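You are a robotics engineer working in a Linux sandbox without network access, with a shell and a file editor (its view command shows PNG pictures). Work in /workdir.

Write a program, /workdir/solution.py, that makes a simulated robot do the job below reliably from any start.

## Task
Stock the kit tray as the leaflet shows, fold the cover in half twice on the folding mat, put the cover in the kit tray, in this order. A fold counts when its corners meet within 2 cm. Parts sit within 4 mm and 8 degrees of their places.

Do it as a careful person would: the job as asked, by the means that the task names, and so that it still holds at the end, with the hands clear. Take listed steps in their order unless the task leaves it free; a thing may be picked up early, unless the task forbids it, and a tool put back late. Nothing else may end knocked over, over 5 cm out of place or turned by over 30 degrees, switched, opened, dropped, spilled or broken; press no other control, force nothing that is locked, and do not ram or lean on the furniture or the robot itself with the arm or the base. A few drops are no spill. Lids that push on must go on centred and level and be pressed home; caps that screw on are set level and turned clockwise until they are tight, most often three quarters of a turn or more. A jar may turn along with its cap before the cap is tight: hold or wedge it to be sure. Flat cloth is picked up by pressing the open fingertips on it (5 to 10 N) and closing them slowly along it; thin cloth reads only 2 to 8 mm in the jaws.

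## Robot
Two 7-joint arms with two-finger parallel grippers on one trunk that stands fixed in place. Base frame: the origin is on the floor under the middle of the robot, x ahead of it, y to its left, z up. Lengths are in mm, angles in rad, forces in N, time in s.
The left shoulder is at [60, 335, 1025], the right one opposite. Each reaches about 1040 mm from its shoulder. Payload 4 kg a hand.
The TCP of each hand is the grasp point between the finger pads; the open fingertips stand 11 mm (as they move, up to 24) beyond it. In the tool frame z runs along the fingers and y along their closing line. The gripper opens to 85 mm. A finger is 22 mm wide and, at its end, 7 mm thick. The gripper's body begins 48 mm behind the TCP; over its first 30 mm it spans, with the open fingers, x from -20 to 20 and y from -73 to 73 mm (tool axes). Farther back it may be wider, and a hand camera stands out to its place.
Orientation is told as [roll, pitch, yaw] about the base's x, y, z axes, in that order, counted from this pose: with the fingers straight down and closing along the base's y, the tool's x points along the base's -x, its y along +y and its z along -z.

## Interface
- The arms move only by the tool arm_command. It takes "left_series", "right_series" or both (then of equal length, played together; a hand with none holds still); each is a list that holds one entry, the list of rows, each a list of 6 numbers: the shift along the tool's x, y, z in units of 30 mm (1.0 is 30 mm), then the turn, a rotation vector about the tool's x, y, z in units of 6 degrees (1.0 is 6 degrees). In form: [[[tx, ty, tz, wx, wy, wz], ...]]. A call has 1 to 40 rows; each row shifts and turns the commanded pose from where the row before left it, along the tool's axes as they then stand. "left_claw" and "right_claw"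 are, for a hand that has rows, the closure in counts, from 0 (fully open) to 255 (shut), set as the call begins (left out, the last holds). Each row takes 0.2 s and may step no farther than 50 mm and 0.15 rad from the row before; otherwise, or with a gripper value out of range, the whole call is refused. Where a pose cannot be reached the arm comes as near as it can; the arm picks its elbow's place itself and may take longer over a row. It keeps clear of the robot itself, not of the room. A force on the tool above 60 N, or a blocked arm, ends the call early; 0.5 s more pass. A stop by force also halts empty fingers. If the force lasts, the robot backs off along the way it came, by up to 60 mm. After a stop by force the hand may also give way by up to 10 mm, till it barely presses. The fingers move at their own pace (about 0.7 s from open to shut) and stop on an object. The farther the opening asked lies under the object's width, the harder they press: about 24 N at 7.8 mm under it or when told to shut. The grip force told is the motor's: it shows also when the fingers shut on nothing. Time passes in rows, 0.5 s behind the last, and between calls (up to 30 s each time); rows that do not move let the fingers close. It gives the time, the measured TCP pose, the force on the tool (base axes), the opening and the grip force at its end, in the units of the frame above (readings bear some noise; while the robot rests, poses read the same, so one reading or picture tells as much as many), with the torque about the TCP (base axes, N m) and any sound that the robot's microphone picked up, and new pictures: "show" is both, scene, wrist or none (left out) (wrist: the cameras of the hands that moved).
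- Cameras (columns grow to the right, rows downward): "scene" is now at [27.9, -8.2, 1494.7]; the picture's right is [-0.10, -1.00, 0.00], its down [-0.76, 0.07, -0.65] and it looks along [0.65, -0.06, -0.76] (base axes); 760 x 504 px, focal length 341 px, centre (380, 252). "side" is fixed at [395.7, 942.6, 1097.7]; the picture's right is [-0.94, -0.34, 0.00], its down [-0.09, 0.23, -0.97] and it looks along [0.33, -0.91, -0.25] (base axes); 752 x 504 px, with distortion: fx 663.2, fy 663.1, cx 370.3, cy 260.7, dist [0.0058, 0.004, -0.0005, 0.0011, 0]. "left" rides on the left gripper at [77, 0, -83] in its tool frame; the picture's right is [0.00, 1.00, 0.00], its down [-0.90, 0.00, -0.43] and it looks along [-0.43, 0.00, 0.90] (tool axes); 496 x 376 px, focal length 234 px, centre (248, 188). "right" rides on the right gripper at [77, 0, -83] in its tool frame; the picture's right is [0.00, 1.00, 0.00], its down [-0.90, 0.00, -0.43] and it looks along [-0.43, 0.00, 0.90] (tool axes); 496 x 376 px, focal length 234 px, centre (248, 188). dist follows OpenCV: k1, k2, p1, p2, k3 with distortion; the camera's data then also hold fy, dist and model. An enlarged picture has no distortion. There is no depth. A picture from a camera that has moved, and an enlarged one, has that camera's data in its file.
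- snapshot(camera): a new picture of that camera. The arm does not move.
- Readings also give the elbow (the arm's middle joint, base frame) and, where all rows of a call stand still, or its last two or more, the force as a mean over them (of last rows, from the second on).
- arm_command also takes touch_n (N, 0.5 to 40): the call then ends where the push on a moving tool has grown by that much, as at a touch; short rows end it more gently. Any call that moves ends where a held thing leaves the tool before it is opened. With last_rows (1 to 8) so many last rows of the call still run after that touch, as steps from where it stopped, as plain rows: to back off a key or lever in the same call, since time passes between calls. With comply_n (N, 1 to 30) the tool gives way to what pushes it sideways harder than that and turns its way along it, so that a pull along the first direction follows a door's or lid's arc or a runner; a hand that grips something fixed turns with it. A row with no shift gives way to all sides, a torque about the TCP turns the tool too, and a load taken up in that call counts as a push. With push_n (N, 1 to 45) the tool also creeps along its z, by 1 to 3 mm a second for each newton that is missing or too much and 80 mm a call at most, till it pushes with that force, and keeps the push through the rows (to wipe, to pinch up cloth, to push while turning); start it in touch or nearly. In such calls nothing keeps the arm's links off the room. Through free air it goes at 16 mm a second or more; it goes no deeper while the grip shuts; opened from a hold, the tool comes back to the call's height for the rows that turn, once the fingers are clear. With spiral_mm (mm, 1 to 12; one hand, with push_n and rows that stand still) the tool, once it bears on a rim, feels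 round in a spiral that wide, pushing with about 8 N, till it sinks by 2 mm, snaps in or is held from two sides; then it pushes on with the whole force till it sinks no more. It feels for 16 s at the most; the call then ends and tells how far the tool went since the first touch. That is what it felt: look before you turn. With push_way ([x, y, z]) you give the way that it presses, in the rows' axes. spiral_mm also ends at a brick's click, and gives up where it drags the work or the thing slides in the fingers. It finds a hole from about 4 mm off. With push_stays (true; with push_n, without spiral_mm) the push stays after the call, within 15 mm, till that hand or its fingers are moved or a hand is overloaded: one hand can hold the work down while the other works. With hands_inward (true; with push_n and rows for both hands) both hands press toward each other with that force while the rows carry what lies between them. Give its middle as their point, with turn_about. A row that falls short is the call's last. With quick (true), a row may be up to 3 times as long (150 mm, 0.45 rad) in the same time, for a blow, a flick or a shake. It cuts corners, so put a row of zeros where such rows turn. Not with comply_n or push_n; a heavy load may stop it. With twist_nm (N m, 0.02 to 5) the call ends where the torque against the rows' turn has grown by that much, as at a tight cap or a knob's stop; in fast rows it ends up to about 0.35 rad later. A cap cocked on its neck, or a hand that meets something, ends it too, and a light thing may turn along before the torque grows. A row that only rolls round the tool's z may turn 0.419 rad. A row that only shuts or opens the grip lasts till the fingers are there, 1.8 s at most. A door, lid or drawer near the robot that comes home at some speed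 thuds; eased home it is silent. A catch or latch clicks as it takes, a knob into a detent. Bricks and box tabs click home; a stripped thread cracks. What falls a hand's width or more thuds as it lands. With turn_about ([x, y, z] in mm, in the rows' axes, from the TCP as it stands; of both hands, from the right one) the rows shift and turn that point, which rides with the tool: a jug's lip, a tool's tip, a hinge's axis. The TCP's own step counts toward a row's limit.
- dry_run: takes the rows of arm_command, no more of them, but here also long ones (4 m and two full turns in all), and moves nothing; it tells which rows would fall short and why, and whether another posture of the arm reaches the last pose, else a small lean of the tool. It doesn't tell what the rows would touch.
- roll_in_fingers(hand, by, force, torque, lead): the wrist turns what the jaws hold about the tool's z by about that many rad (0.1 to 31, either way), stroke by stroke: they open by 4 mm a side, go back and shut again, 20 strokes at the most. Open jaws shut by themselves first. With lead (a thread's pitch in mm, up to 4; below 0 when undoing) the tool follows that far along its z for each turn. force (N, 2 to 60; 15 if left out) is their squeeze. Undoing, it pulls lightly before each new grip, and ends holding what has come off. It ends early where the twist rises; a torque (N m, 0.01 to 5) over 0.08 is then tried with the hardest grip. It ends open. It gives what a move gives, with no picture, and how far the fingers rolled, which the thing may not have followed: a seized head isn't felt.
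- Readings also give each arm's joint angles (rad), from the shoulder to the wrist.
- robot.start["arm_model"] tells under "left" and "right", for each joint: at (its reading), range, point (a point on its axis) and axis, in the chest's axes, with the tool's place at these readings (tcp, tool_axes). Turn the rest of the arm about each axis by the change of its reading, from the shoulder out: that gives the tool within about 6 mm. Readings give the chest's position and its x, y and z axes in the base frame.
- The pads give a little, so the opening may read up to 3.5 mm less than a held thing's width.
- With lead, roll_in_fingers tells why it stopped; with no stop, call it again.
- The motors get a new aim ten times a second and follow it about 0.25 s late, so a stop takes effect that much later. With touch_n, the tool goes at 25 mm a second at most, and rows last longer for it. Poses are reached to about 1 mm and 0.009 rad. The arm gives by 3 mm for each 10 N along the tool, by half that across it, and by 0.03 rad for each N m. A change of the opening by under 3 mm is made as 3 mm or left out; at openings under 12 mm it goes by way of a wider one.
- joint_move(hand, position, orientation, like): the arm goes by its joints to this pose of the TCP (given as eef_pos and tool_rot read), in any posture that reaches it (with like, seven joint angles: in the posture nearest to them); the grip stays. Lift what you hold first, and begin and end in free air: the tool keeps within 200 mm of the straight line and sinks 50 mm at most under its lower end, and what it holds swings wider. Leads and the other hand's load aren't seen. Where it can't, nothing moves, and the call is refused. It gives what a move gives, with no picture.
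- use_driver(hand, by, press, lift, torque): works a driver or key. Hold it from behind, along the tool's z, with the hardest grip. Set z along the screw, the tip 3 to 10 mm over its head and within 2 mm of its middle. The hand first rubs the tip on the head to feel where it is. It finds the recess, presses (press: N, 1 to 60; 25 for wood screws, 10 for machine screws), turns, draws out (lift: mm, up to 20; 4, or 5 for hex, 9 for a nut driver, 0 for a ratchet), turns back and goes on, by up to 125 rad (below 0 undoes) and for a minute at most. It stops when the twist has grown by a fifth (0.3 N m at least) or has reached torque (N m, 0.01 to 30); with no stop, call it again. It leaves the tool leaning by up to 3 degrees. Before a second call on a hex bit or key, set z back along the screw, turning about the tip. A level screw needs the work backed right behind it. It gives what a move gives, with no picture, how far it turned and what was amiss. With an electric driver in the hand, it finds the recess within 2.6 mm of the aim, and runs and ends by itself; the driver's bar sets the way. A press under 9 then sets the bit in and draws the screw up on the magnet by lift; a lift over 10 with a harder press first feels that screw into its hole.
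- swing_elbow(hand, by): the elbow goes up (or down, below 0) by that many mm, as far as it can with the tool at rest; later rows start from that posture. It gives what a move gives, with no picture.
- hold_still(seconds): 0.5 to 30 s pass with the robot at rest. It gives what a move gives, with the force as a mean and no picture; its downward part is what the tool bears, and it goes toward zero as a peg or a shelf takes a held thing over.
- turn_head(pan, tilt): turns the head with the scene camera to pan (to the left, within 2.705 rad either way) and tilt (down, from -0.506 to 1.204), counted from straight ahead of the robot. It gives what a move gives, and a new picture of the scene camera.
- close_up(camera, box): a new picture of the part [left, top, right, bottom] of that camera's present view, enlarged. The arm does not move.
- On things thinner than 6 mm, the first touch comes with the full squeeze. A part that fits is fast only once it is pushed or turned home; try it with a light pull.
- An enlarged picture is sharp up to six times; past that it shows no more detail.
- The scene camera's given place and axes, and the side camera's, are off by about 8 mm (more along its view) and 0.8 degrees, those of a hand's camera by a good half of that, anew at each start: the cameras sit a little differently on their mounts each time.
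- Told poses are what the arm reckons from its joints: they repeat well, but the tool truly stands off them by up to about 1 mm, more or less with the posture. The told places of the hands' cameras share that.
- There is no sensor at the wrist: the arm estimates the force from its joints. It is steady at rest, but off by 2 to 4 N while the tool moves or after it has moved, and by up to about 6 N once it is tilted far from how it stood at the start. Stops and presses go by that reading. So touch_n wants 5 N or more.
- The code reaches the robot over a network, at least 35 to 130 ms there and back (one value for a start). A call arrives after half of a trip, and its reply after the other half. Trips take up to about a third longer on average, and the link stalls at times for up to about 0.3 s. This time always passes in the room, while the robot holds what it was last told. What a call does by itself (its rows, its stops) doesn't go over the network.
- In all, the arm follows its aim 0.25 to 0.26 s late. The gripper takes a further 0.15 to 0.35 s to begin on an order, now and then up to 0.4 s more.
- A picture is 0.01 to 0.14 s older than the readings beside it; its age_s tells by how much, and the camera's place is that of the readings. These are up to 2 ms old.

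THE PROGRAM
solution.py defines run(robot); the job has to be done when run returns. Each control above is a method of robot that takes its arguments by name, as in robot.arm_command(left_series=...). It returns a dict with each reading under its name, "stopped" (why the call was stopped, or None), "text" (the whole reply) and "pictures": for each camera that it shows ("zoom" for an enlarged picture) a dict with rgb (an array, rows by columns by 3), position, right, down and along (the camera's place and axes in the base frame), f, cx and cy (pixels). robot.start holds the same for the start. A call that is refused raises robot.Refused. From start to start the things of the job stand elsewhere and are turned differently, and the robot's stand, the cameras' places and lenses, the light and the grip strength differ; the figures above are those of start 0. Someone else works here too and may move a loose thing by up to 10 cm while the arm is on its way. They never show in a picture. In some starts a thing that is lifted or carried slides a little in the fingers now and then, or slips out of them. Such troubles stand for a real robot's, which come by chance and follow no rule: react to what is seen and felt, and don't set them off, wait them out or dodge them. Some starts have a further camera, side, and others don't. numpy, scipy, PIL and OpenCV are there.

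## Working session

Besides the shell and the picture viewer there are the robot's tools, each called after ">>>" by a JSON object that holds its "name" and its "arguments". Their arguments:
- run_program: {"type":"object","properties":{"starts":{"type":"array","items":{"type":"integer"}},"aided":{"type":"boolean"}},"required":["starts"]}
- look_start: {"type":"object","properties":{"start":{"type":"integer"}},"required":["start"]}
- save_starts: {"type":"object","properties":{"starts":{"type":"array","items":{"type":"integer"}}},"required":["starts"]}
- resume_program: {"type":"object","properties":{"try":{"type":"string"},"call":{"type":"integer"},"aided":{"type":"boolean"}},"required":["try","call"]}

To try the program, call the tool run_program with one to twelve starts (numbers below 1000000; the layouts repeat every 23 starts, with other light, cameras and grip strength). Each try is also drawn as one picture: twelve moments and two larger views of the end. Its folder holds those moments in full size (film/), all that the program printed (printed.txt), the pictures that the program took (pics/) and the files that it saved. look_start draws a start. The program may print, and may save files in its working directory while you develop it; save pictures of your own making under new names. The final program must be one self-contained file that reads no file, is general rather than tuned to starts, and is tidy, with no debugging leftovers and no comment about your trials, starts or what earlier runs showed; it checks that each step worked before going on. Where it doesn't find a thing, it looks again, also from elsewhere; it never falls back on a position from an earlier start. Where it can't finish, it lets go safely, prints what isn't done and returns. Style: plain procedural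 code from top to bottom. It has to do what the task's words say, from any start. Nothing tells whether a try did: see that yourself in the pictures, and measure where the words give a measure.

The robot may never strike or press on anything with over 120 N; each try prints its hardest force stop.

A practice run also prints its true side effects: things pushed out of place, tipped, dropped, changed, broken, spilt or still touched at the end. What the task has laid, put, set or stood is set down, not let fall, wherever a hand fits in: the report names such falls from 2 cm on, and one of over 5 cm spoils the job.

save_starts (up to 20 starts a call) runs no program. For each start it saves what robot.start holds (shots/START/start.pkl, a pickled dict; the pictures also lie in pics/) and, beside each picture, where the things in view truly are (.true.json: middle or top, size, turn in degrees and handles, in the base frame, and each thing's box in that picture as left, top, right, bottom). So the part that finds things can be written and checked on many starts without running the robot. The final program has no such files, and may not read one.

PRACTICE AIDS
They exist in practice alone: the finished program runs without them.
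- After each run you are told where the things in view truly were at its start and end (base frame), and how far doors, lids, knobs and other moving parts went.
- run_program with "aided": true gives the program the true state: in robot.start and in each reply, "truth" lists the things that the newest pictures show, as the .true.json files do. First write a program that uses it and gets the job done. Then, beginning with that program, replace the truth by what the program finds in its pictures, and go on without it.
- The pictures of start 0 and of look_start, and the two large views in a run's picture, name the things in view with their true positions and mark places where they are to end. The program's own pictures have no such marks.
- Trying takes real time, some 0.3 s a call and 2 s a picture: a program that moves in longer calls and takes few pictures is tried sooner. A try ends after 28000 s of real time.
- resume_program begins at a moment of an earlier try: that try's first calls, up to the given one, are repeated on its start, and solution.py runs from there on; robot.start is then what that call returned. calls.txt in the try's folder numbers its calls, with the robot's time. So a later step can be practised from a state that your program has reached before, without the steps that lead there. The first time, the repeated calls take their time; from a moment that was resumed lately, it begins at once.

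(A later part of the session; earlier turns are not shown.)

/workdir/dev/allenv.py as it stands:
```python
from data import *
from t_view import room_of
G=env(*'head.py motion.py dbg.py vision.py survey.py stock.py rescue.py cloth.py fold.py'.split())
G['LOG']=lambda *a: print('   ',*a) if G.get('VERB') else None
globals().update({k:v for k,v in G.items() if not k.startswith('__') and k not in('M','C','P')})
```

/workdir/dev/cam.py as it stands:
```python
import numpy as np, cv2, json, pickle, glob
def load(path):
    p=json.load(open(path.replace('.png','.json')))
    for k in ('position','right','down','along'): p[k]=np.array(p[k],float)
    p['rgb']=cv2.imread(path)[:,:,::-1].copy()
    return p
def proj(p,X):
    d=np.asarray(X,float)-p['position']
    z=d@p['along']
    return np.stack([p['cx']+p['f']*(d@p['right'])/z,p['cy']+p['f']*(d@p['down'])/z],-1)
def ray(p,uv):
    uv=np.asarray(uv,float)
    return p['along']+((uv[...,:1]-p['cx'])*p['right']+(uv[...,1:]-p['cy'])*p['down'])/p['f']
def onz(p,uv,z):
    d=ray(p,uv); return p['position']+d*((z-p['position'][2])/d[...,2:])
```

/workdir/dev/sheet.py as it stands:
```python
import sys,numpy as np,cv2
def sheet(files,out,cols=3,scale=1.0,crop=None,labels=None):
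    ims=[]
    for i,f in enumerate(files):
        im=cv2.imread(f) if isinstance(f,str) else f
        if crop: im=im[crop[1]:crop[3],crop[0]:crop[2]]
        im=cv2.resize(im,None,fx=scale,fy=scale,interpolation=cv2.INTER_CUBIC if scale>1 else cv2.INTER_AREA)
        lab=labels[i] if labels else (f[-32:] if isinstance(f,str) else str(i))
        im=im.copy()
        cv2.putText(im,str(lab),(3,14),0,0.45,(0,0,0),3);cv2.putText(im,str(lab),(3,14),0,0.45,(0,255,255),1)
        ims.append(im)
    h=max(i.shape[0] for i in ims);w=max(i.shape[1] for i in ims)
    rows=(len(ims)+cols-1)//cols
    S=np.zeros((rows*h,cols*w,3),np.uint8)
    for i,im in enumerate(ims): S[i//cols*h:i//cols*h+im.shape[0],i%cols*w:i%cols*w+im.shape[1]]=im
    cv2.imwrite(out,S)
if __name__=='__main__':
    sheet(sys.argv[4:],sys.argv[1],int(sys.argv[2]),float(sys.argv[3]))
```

```bash
cd /workdir; cat dev/cloth.py
```

```text
def mat_top():
    return room["table"] + MAT_TOP


def is_cover(rgb):
    glare = rgb[..., 0] > 225
    return (tint(rgb, 0, 2) > 0.2 - 0.1 * glare) & (tint(rgb, 1, 2) > 0.14 - 0.05 * glare) & (abs(tint(rgb, 0, 1) - 0.09) < 0.19)


def cover_outline(picture, low, high):
    """The cover's outline on the mat's level, anticlockwise with a point every 2 mm, or None."""
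    grid = lattice(low, high, 1.0)
    yellow = np.uint8(is_cover(cv2.blur(plan_view(picture, grid, mat_top() + 1.5), (3, 3))))
    contours = cv2.findContours(cv2.morphologyEx(yellow, cv2.MORPH_OPEN, np.ones((3, 3))), cv2.RETR_EXTERNAL, cv2.CHAIN_APPROX_NONE)[0]
    contour = max(contours, key=cv2.contourArea, default=None)
    if contour is None or cv2.contourArea(contour) < 1500:
        return None
    points = grid[contour[:, 0, 1], contour[:, 0, 0]]
    points = sum(np.roll(points, shift, axis=0) for shift in range(-2, 3)) / 5
    points = points[::1 if cv2.contourArea(np.float32(points), oriented=True) > 0 else -1]
    run = np.r_[0, np.cumsum(np.linalg.norm(np.diff(points, axis=0), axis=1))]
    return np.column_stack([np.interp(np.arange(0, run[-1], 2.0), run, values) for values in points.T])


def area(outline):
    return cv2.contourArea(np.float32(outline))


def cross(a, b):
    return a[..., 0] * b[..., 1] - a[..., 1] * b[..., 0]


def tips_of(outline):
    """The outline's pointed places: where they are, their two legs, and how far they are from a crisp right angle."""
    angles, tips = 0, []
    for span in (20, 10):
        back, ahead = np.roll(outline, span, axis=0) - outline, np.roll(outline, -span, axis=0) - outline
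        angles = angles + np.arctan2(cross(ahead, back), (ahead * back).sum(1)) % (2 * np.pi) / 2
    for index in np.flatnonzero((angles < 2.45) & (angles == minimum_filter1d(angles, 25, mode="wrap"))):
        legs, middles, bend = [], [], 0.0
        for side in (-1, 1):
            points = outline[(index + side * np.arange(4, 26)) % len(outline)]
            way, across = np.linalg.svd(points - points.mean(0))[2]
            legs.append(way * np.sign(way @ (points[-1] - points[0])))
            middles.append(points.mean(0))
            bend += np.std(points @ across)
        apex = middles[0] + legs[0] * cross(middles[1] - middles[0], legs[1]) / (cross(legs[0], legs[1]) + 1e-9)
        blunt = norm(apex - outline[index])
        flaw = bend / 3 + max(blunt - 2, 0) / 8 + abs(np.arccos(legs[0] @ legs[1]) - np.pi / 2) / 0.5
        tips.append(dict(place=apex if blunt < 5 else outline[index], legs=legs, flaw=min(flaw, 3),
                         outward=-unit(unit(back[index]) + unit(ahead[index]))))
    return tips


def look_at_mat(robot, spare=40):
    """An enlarged picture of the mat and this much around it, and the low and high corner of that region."""
    low, high = room["mat"][:2] - MAT_SIZE / 2 - spare, room["mat"][:2] + MAT_SIZE / 2 + spare + 30
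    return zoom_on(robot, "scene", room["scene"], at_level([low, high, (low[0], high[1]), (high[0], low[1])], mat_top())), low, high


def view_cover(robot):
    """The cover's outline as the scene camera shows it, looking wider if it is not wholly on the mat."""
    for spare in (40, 250):
        picture, low, high = look_at_mat(robot, spare)
        outline = cover_outline(picture, low, high)
        if outline is not None and (spare > 40 or (outline.min(0) > low + 3).all() and (outline.max(0) < high - 4).all()):
            return outline
    raise RuntimeError("the cover was not found")


def park(robot):
    """Take both hands out of the scene camera's view, and unwind a wrist that has flipped over."""
    arrived = move(robot, {hand: parked(hand) for hand in HANDS}, grip={hand: PINCH for hand in HANDS})
    for hand in HANDS:
        if now[hand + "_joint angles"][5] < 0 or not arrived:
            note(robot.joint_move(hand=hand, position=parked(hand)[:3].tolist(), orientation=[0, 0, np.pi], like=EASY_JOINTS))
            now[hand + "_yaw"] = home_yaw(hand)


def see_cover(robot):
    park(robot)
    return view_cover(robot)


def corners_of(outline):
    """Near right, far right, far left and near left corner of the four straight sides that fit the outline best."""
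    centre, _, degrees = cv2.minAreaRect(np.float32(outline))
    local = base_to_local(np.r_[centre, wrap(np.radians(degrees), np.pi / 2)], outline)
    ends, lines = [np.argmax(local @ way) for way in ((-1, -1), (1, -1), (1, 1), (-1, 1))], []
    for first, last in zip(ends, np.roll(ends, -1)):
        points = outline[(first + np.int32(np.linspace(0.12, 0.88, 40) * ((last - first) % len(outline)))) % len(outline)]
        lines.append(cv2.fitLine(np.float32(points), cv2.DIST_L1, 0, 0.01, 0.01).reshape(2, 2))
    return np.array([point + way * cross(other - point, along) / (cross(way, along) + 1e-9)
                     for (way, point), (along, other) in zip(lines, np.roll(lines, 1, axis=0))], float)


def sides_of(corners):
    """Lengths of the right, far, left and near side."""
    return np.linalg.norm(np.roll(corners, -1, axis=0) - corners, axis=1)


def raggedness(outline, corners):
    """How far the outline strays from the four-sided figure at most."""
    strays = [abs(cv2.pointPolygonTest(np.float32(corners), point.tolist(), True)) for point in outline[::2]]
    return max(max(strays), np.linalg.norm(corners[:, None] - outline, axis=-1).min(1).max() * 0.7)


def is_rectangle(outline, size):
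    corners = corners_of(outline)
    excess = sides_of(corners).reshape(2, 2) - size
    LOG('C quad', corners.astype(int).tolist(), excess.ravel(), 'ragged %.1f' % raggedness(outline, corners))
    return raggedness(outline, corners) < 35 and np.abs(excess).max() < 30


def is_folded(outline):
    return is_rectangle(outline, COVER_SIZE / (2, 1)) or is_rectangle(outline, COVER_SIZE / 2)


def corner_frame(corners):
    """The frame at the folded cover's near left, loose corners: x away from the robot, and y away from the cover."""
    return np.r_[corners[3], bearing(corners[2:].mean(0) - corners[:2].mean(0)) - np.pi / 2]


def pinch_pose(hand, spot, closing):
    """The pose that stands both open fingertips on the mat around the spot, or None."""
    pose = reaching(hand, at_level(spot, mat_top() + 80), yaw_for(hand, closing), heading(closing + np.pi / 2), most=0.8, tip=tip_length(PINCH))
    if pose is None:
        return None
    return shifted(pose, *unit(pose[4:]) * min(30 * norm(pose[4:]), 6), 11 * np.sin(norm(pose[4:])) - 80)


def plan_pinch(hand, place, outward, closing=None):
    """The best way to pinch a tip or an edge, with the jaws closing as nearly as may be along the given bearing."""
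    plan = dict(place=place, outward=outward, cost=np.inf, pose=None)
    closing = bearing(outward) if closing is None else closing
    for change in sorted(0.2 * np.arange(-8, 9), key=abs):
        way, off = closing + change, wrap(closing + change - bearing(outward))
        if abs(off) > 1.25 or abs(change) > plan["cost"]:
            continue
        spot = place - 9 * heading(way) + 14 * np.clip(off / 0.7, -1, 1) * heading(way + np.pi / 2)
        pose = pinch_pose(hand, spot, way)
        if pose is not None and abs(change) + 1.5 * norm(pose[4:]) < plan["cost"]:
            plan.update(cost=abs(change) + 1.5 * norm(pose[4:]), pose=pose)
    if outside(room["mat"], MAT_SIZE, place) > 0 and place[0] < room["mat"][0] - MAT_SIZE[0] / 2:
        plan["cost"] += 3
    return plan


def arms_gap(plans):
    """How far the nearer hand stays to its own side of the other arm, seen from above."""
    wrists = {hand: plan["pose"][:3] - WRIST_TO_TCP * axes(plan["pose"])[:, 2] for hand, plan in plans.items()}
    near, far = sorted(HANDS, key=lambda hand: wrists[hand][0])
    return cross(unit((wrists[far] - SHOULDER[far])[:2]), wrists[near] - SHOULDER[far]) * (1 if near == "left" else -1)


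def cover_patch(picture, grid):
    """Which points of the grid show the largest piece of the cover, leaving out its dim reflections."""
    view = plan_view(picture, grid, mat_top() + 2)
    yellow = is_cover(view)
    if yellow.any():
        yellow &= view[..., 1] > 0.45 * np.percentile(view[yellow, 1], 75)
    count, labels, stats, _ = cv2.connectedComponentsWithStats(cv2.morphologyEx(np.uint8(yellow), cv2.MORPH_OPEN, np.ones((3, 3))))
    return labels == 1 + np.argmax(stats[1:, 4]) if count > 1 else labels > 0


def edge_near(picture, place, outward):
    """The cover's outermost point near the place, or None if the cover does not end there."""
    grid = lattice(place - 42, place + 42.5, 1.0)
    points = grid[cover_patch(picture, grid) & (np.linalg.norm(grid - place, axis=-1) < 42)] - place
    if len(points) < 50:
        return None
    best = points[np.argmax(points @ outward - 0.3 * abs(cross(points, outward)))]
    return place + best if norm(best) < 36 else None


def grips_cloth(hand):
    return 0.7 < opening(hand) < 20


def pressing(hand, force):
    return dict(push_n=float(force + np.clip(now[hand + "_force"][2], -2, 4)), push_way=(measured(hand)[1].T @ -UP).tolist())


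def press_and_close(robot, hand, force=8):
    press = pressing(hand, force)
    stay(robot, [hand], 7, **press)
    stay(robot, [hand], 4, grip={hand: 0}, **press)
    return opening(hand) > 1.2


def pinch_flat(robot, hand, pose, least=8):
    """Pinch up the top layer with both fingertips on the cloth."""
    for force in (least, least + 2):
        if not move(robot, {hand: [shifted(pose, z=30), shifted(pose, z=8)]}, grip={hand: PINCH}):
            return False
        if press_and_close(robot, hand, force):
            return True
        move(robot, {hand: shifted(here(hand), z=6)}, rest=2, grip={hand: PINCH})
    return False


def pinch_top(robot, hand, frame, spot):
    """Lightly pinch up the folded cover's top layer at this spot of the frame."""
    pose = pinch_pose(hand, local_to_base(frame, spot), frame[2] + np.pi / 2)
    return pose is not None and move(robot, {hand: shifted(pose, z=80)}, grip={hand: PINCH}) and pinch_flat(robot, hand, pose, 6.5)


def pinch_once(robot, hand, plan, attempt):
    found = edge_near(snap(robot, hand), plan["place"], plan["outward"])
    LOG('edge', hand, plan["place"], found)
    if found is None:
        return None
    pose = shifted(plan["pose"], *(found - plan["place"] - 7 * attempt * plan["outward"]))
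    if not move(robot, {hand: [shifted(pose, z=30), shifted(pose, z=6)]}):
        return None
    return press_and_close(robot, hand, 8 + attempt)


def pinch(robot, plans):
    """Look at each spot from close by, press the open fingertips on it and close them. True if each hand holds."""
    if any(plan["pose"] is None for plan in plans.values()):
        return False
    if not move(robot, {hand: shifted(plan["pose"], z=90) for hand, plan in plans.items()}, rest=2,
                grip={hand: PINCH for hand in plans}):
        return False
    for hand, plan in plans.items():
        for attempt in range(3):
            holds = pinch_once(robot, hand, plan, attempt)
            if holds:
                break
            if holds is None or attempt == 2:
                return False
            move(robot, {hand: shifted(here(hand), z=6)}, rest=2, grip={hand: PINCH})
            move(robot, {hand: shifted(plan["pose"], z=90)}, rest=2)
    return True


def held_at(hand, place, height, yaw):
    """The pose that holds the pinched cloth this high over the mat."""
    return reaching(hand, at_level(place, mat_top() + height), yaw, tip=tip_length(0))


def pinch_point(hand):
    place, tool = measured(hand)
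    return place + tip_length(0) * tool[:, 2]


def carry_cloth(robot, routes, **options):
    """Move the pinches along (x, y, height, yaw) routes; True if that worked and the cloth is still held."""
    goals = {hand: [held_at(hand, point[:2], *point[2:]) for point in route] for hand, route in routes.items()}
    if any(pose is None for poses in goals.values() for pose in poses):
        LOG('no reach', routes)
        return False
    return move(robot, goals, **options) and all(grips_cloth(hand) for hand in routes)


def lay_down(robot, places, stroke, height):
    """Lower the pinches to their places, let go, and stroke the ends that were held flat."""
    def skimming(hand, place):
        pose = held_at(hand, place, 15, here(hand)[3])
        return shifted(pose, z=mat_top() + height - hand_points(pose, 24)[:, 2].min())

    if not (move(robot, {hand: skimming(hand, place) for hand, place in places.items()}, step=10) and all(map(grips_cloth, places))):
        return False
    LOG('laid', [pinch_point(hand) for hand in places])
    stay(robot, places, 3, grip={hand: 24 for hand in places})
    move(robot, {hand: skimming(hand, place + stroke) for hand, place in places.items()}, step=10)
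    move(robot, {hand: held_at(hand, place + stroke, 90, here(hand)[3]) for hand, place in places.items()})
    return True


def give_up_hold(robot):
    """Bring down whatever the hands still hold of the cover, over the mat, and let go."""
    holding = list(filter(grips_cloth, HANDS))
    for hand in sorted(HANDS, key=lambda name: (name in holding, name == "left")):
        point, yaw = pinch_point(hand), here(hand)[3]
        if holding and hand == holding[0] and (point[2] > mat_top() + 80 or outside(room["mat"], MAT_SIZE, point) > 40):
            x, y = room["mat"][:2] - vec(50, 30)
            carry_cloth(robot, {hand: [(*point[:2], 350, yaw), (x, y - 60, 480, yaw), (x, y - 60, 400, yaw), (x, y + 60, 30, yaw)]})
        stay(robot, [hand], 3, grip={hand: PINCH})
        carry_cloth(robot, {hand: [(*pinch_point(hand)[:2], max(120, pinch_point(hand)[2] - mat_top()), yaw)]})
        move(robot, {hand: parked(hand)})


def take_up(robot, outline):
    """Pinch the cover with the left hand: by its top layer if it is folded, else by a tip that looks like a corner."""
    if is_folded(outline) and pinch_top(robot, "left", corner_frame(corners_of(outline)), (55, -55)):
        return True
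    middle = outline.mean(0)
    tips = tips_of(outline) + [dict(place=point, outward=unit(point - middle), flaw=4) for point in outline[::40]]
    plans = [plan_pinch("left", tip["place"], tip["outward"]) for tip in tips]
    costs = [plan["cost"] + tip["flaw"] + 1.5 * max(tip["outward"] @ unit(middle), 0) * (tip["flaw"] > 1) for plan, tip in zip(plans, tips)]
    return pinch(robot, {"left": plans[np.argmin(costs + 1.5 * CHANCE.random(len(costs)))]})


def trail_out(robot):
    """Hang the cover from the left hand and trail it over the mat; its last tip is a corner, which the right hand takes."""
    x, y = room["mat"][0] - 60, min(room["mat"][1] - 220, 10)
    if not carry_cloth(robot, {"left": [(*pinch_point("left")[:2], 150, here("left")[3]), (x, y + 40, 560, np.pi)]}, rest=4):
        return False
    route = [(x, y + dy, height, np.pi) for dy, height in ((-10, 520), (130, 400), (340, 200), (500, 70))]
    if not carry_cloth(robot, {"left": route}, step=35):
        return False
    outline, held = view_cover(robot), pinch_point("left")[:2]
    end = outline[np.argmax(np.linalg.norm(outline - held, axis=1))]
    tips = [tip for tip in tips_of(outline) if norm(tip["place"] - held) > norm(end - held) - 20]
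    tip = min(tips, key=lambda tip: tip["flaw"], default=dict(place=end, outward=unit(end - held)))
    return pinch(robot, {"right": plan_pinch("right", tip["place"], tip["outward"])})


def edge_doubt(first, second, last):
    """How unlike the two ends of a long edge these tips look, given the two places that were held last."""
    line, span = second["place"] - first["place"], norm(last[0] - last[1]) if last else 0
    known = [any(norm(tip["place"] - point) < 60 for point in last) for tip in (first, second)]
    flaws = [tip["flaw"] + min(3 * min(norm(leg - way) for leg in tip["legs"]), 2)
             for tip, way in ((first, unit(line)), (second, -unit(line)))]
    fit = (abs(norm(line) - COVER_SIZE + 6) / 20 + (3.2 if span < 340 and last else 1.8, 0)).min()
    if span > 465 and any(known):
        fit, flaws = np.clip((span / 2 + 30 - abs(line[1])) / 12, 0, 5), [first["flaw"], second["flaw"]]
    if all(known) or line[1] > 100 or not 300 < norm(line) < 470:
        return np.inf
    return fit + sum(min(flaw, 1.5) if was else flaw for flaw, was in zip(flaws, known))


def take_edge(robot, outline, last):
    """Pinch the two tips that look most like the ends of one edge, but not the two that were held last."""
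    tips, best = tips_of(outline), (8.5, None)
    options = [(edge_doubt(first, second, last), first, second) for first in tips for second in tips]
    for cost, first, second in sorted(options, key=lambda option: option[0])[:6]:
        plans, across = {}, bearing(second["place"] - first["place"]) + np.pi / 2
        for hand, tip in zip(HANDS, (first, second)):
            off = np.clip(wrap(across - bearing(tip["outward"]), np.pi), -0.9, 0.9)
            plans[hand] = plan_pinch(hand, tip["place"], tip["outward"], bearing(tip["outward"]) + off)
            cost += plans[hand]["cost"] / 2
        if cost < best[0] and arms_gap(plans) > 145:
            best = cost, plans
    LOG('tips', [(np.int32(t["place"]).tolist(), round(float(t["flaw"]), 1)) for t in tips], 'best', round(best[0], 1), [p["place"] for p in (best[1] or {}).values()])
    return best[1] is not None and pinch(robot, best[1])


def lay_out(robot, square):
    """Draw the cover taut between the hands and drag it up over the table's near edge onto the mat.

    Held by a short side, it is laid askew, so that a long side can be taken next.
    """
    points = {hand: pinch_point(hand)[:2] for hand in HANDS}
    line = points["left"] - points["right"]
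    yaws = {hand: here(hand)[3] + wrap(np.pi / 2 - bearing(line)) for hand in HANDS}
    yaws = {hand: yaw + square * wrap(np.pi / 2 - yaw, np.pi) for hand, yaw in yaws.items()}
    yaws = {hand: home_yaw(hand) + np.clip(yaw - home_yaw(hand), -2.2, 2.2) for hand, yaw in yaws.items()}
    lane = vec(room["edge"] + 19, min(room["mat"][1] - 30, 215), 0)

    def abreast(width, *points):
        return {hand: [(*local_to_base(lane, (x, side * width / 2)), height, yaws[hand] + lane[2]) for x, height in points]
                for hand, side in zip(HANDS, (1, -1))}

    routes = {hand: [(*points[hand] - side * 10 * unit(line), 110, here(hand)[3])] + route
              for (hand, route), side in zip(abreast(max(norm(line) - 25, 200), (60, 420)).items(), (1, -1))}
    if not carry_cloth(robot, routes, rest=2):
        return None
    carry_cloth(robot, abreast(535, (60, 420)), step=3, touch_n=5)
    width = norm(pinch_point("left") - pinch_point("right")) - 12
    LOG('width', width)
    if not all(map(grips_cloth, HANDS)):
        return None
    front, far = -110, 338
    if 280 < width < 340:
        lane, front, far = vec(room["edge"] + 78, min(room["mat"][1] + 145, 295), -0.38), -215, 401
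    elif width > 430:
        lane[1] += 25
    places = {hand: vec(*route[0][:2]) for hand, route in abreast(width, (far, 0)).items()}
    carry_cloth(robot, abreast(width, (front, 420), (front, 110), (far - 130, 60), (far - 25, 28)), step=35)
    return list(places.values()) if all(map(grips_cloth, HANDS)) and lay_down(robot, places, 36 * heading(lane[2]), 5) else None


def lies_flat(outline):
    corners = corners_of(outline)
    excess = sides_of(corners).reshape(2, 2) - COVER_SIZE
    LOG('quad', corners.astype(int).tolist(), excess.ravel(), 'ragged %.1f' % raggedness(outline, corners))
    return (raggedness(outline, corners) < 20 and -18 < excess.min() and excess.max() < 28
            and corners[:, 0].min() > room["edge"] and abs(bearing(corners[1] - corners[0])) < 0.2)


def spread_cover(robot):
    """Open the cover until it lies flat on the mat, with a long side toward the robot; gives its corners."""
    last, doubt = None, 0
    for attempt in range(18):
        TAG('spread', attempt)
        outline = see_cover(robot)
        if lies_flat(outline):
            return corners_of(outline)
        share = area(outline) / COVER_SIZE.prod()
        doubt += 1 if share > 0.75 else 3
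        LOG('share %.2f' % share, doubt)
        if share > 0.43 and doubt < 9 and not is_folded(outline) and take_edge(robot, outline, last or []):
            last = lay_out(robot, True)
        elif not any(map(grips_cloth, HANDS)) and take_up(robot, outline) and trail_out(robot):
            last, doubt = lay_out(robot, False), -3
        else:
            last = None
        if last is None:
            give_up_hold(robot)
    raise RuntimeError("the cover could not be spread out")
```

```bash
cd /workdir/dev; ls /workdir/runs | cut -c1-3 | uniq | tail -8; time python t_acc.py 050 051 053 054 2>&1 | cut -c1-200
```

```text
047
048
049
050
051
052
053
054
Traceback (most recent call last):
  File "/workdir/dev/t_acc.py", line 10, in <module>
    for v in views(run): v['room']=R; D.append(v)
             ~~~~~^^^^^
  File "/workdir/dev/t_view.py", line 14, in views
    C={c['n']:(c,p) for c,p in calls(run)}
                               ~~~~~^^^^^
  File "/workdir/dev/data.py", line 11, in calls
    assert len(nums)==len(C),(len(nums),len(C))
           ^^^^^^^^^^^^^^^^^
AssertionError: (238, 267)
real	0m3.598s
user	0m2.689s
sys	0m0.189s
```

```bash
cd /workdir/dev; cat data.py; for d in ../runs/053_* ../runs/054_*; do echo $d $(wc -l < $d/calls.jsonl) $(ls $d/pics | cut -c1-3 | sort -u | wc -l) $(ls $d/pics | tail -1); done; ls ../runs/053_start125/pics | head -8; df -h /workdir | tail -1
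```

```text
import json,glob,sys,cv2,numpy as np
sys.path.insert(0,'/workdir/dev')
from cam import load
from sheet import sheet
np.set_printoptions(precision=2,suppress=True,linewidth=200)
def calls(run):
    """list of (call dict, {cam: picture})"""
    out=[]; files=sorted(glob.glob(run+'/pics/*.png')); nums=sorted({f.split('/')[-1][:3] for f in files})
    C=[json.loads(l) for l in open(run+'/calls.jsonl')]
    if len(nums)==len(C)+1: C=[{'n':0,'tag':'start','truth':None}]+C
    assert len(nums)==len(C),(len(nums),len(C))
    class L(dict):
        def __getitem__(s,k): return load(dict.__getitem__(s,k))
    return [(c,L({f.split('_')[-1][:-4]:f for f in files if f.split('/')[-1][:3]==n})) for c,n in zip(C,nums)]
def env(*files):
    g={}
    for f in files: exec(compile(open('/workdir/dev/'+f).read(),f,'exec'),g)
    return g
M={0:192,1:142,6:192,9:292,11:192,14:192,22:242,2:192,3:192,4:192,5:192,7:242,8:242,10:292,12:242,13:192,15:192,16:92,17:242,18:192,19:192,20:292,21:292}
../runs/053_start125 267 238 997_zoom.png
../runs/053_start126 147 148 613_left.png
../runs/053_start127 102 103 351_zoom.png
../runs/053_start128 133 134 481_zoom.png
../runs/053_start129 104 105 368_zoom.png
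../runs/053_start130 128 129 470_zoom.png
../runs/053_start131 218 219 892_zoom.png
../runs/053_start132 96 97 264_right.png
../runs/053_start133 144 145 489_zoom.png
../runs/053_start134 124 125 407_zoom.png
../runs/053_start135 114 115 389_zoom.png
../runs/053_start136 159 160 624_zoom.png
../runs/054_start137 94 95 413_zoom.png
../runs/054_start138 87 88 385_zoom.png
../runs/054_start139 58 59 287_zoom.png
../runs/054_start140 57 58 296_zoom.png
../runs/054_start141 84 85 383_zoom.png
../runs/054_start144 77 78 343_zoom.png
../runs/054_start145 76 77 332_zoom.png
../runs/054_start147 84 85 378_zoom.png
../runs/054_start148 72 73 313_zoom.png
../runs/054_start154 77 78 346_right.png
../runs/054_start155 66 67 327_right.png
../runs/054_start158 96 97 437_zoom.png
000_left.json
000_left.png
000_right.json
000_right.png
000_scene.json
000_scene.png
000_side.json
000_side.png
/dev/vda        252G  7.8G   74G  10% /
```

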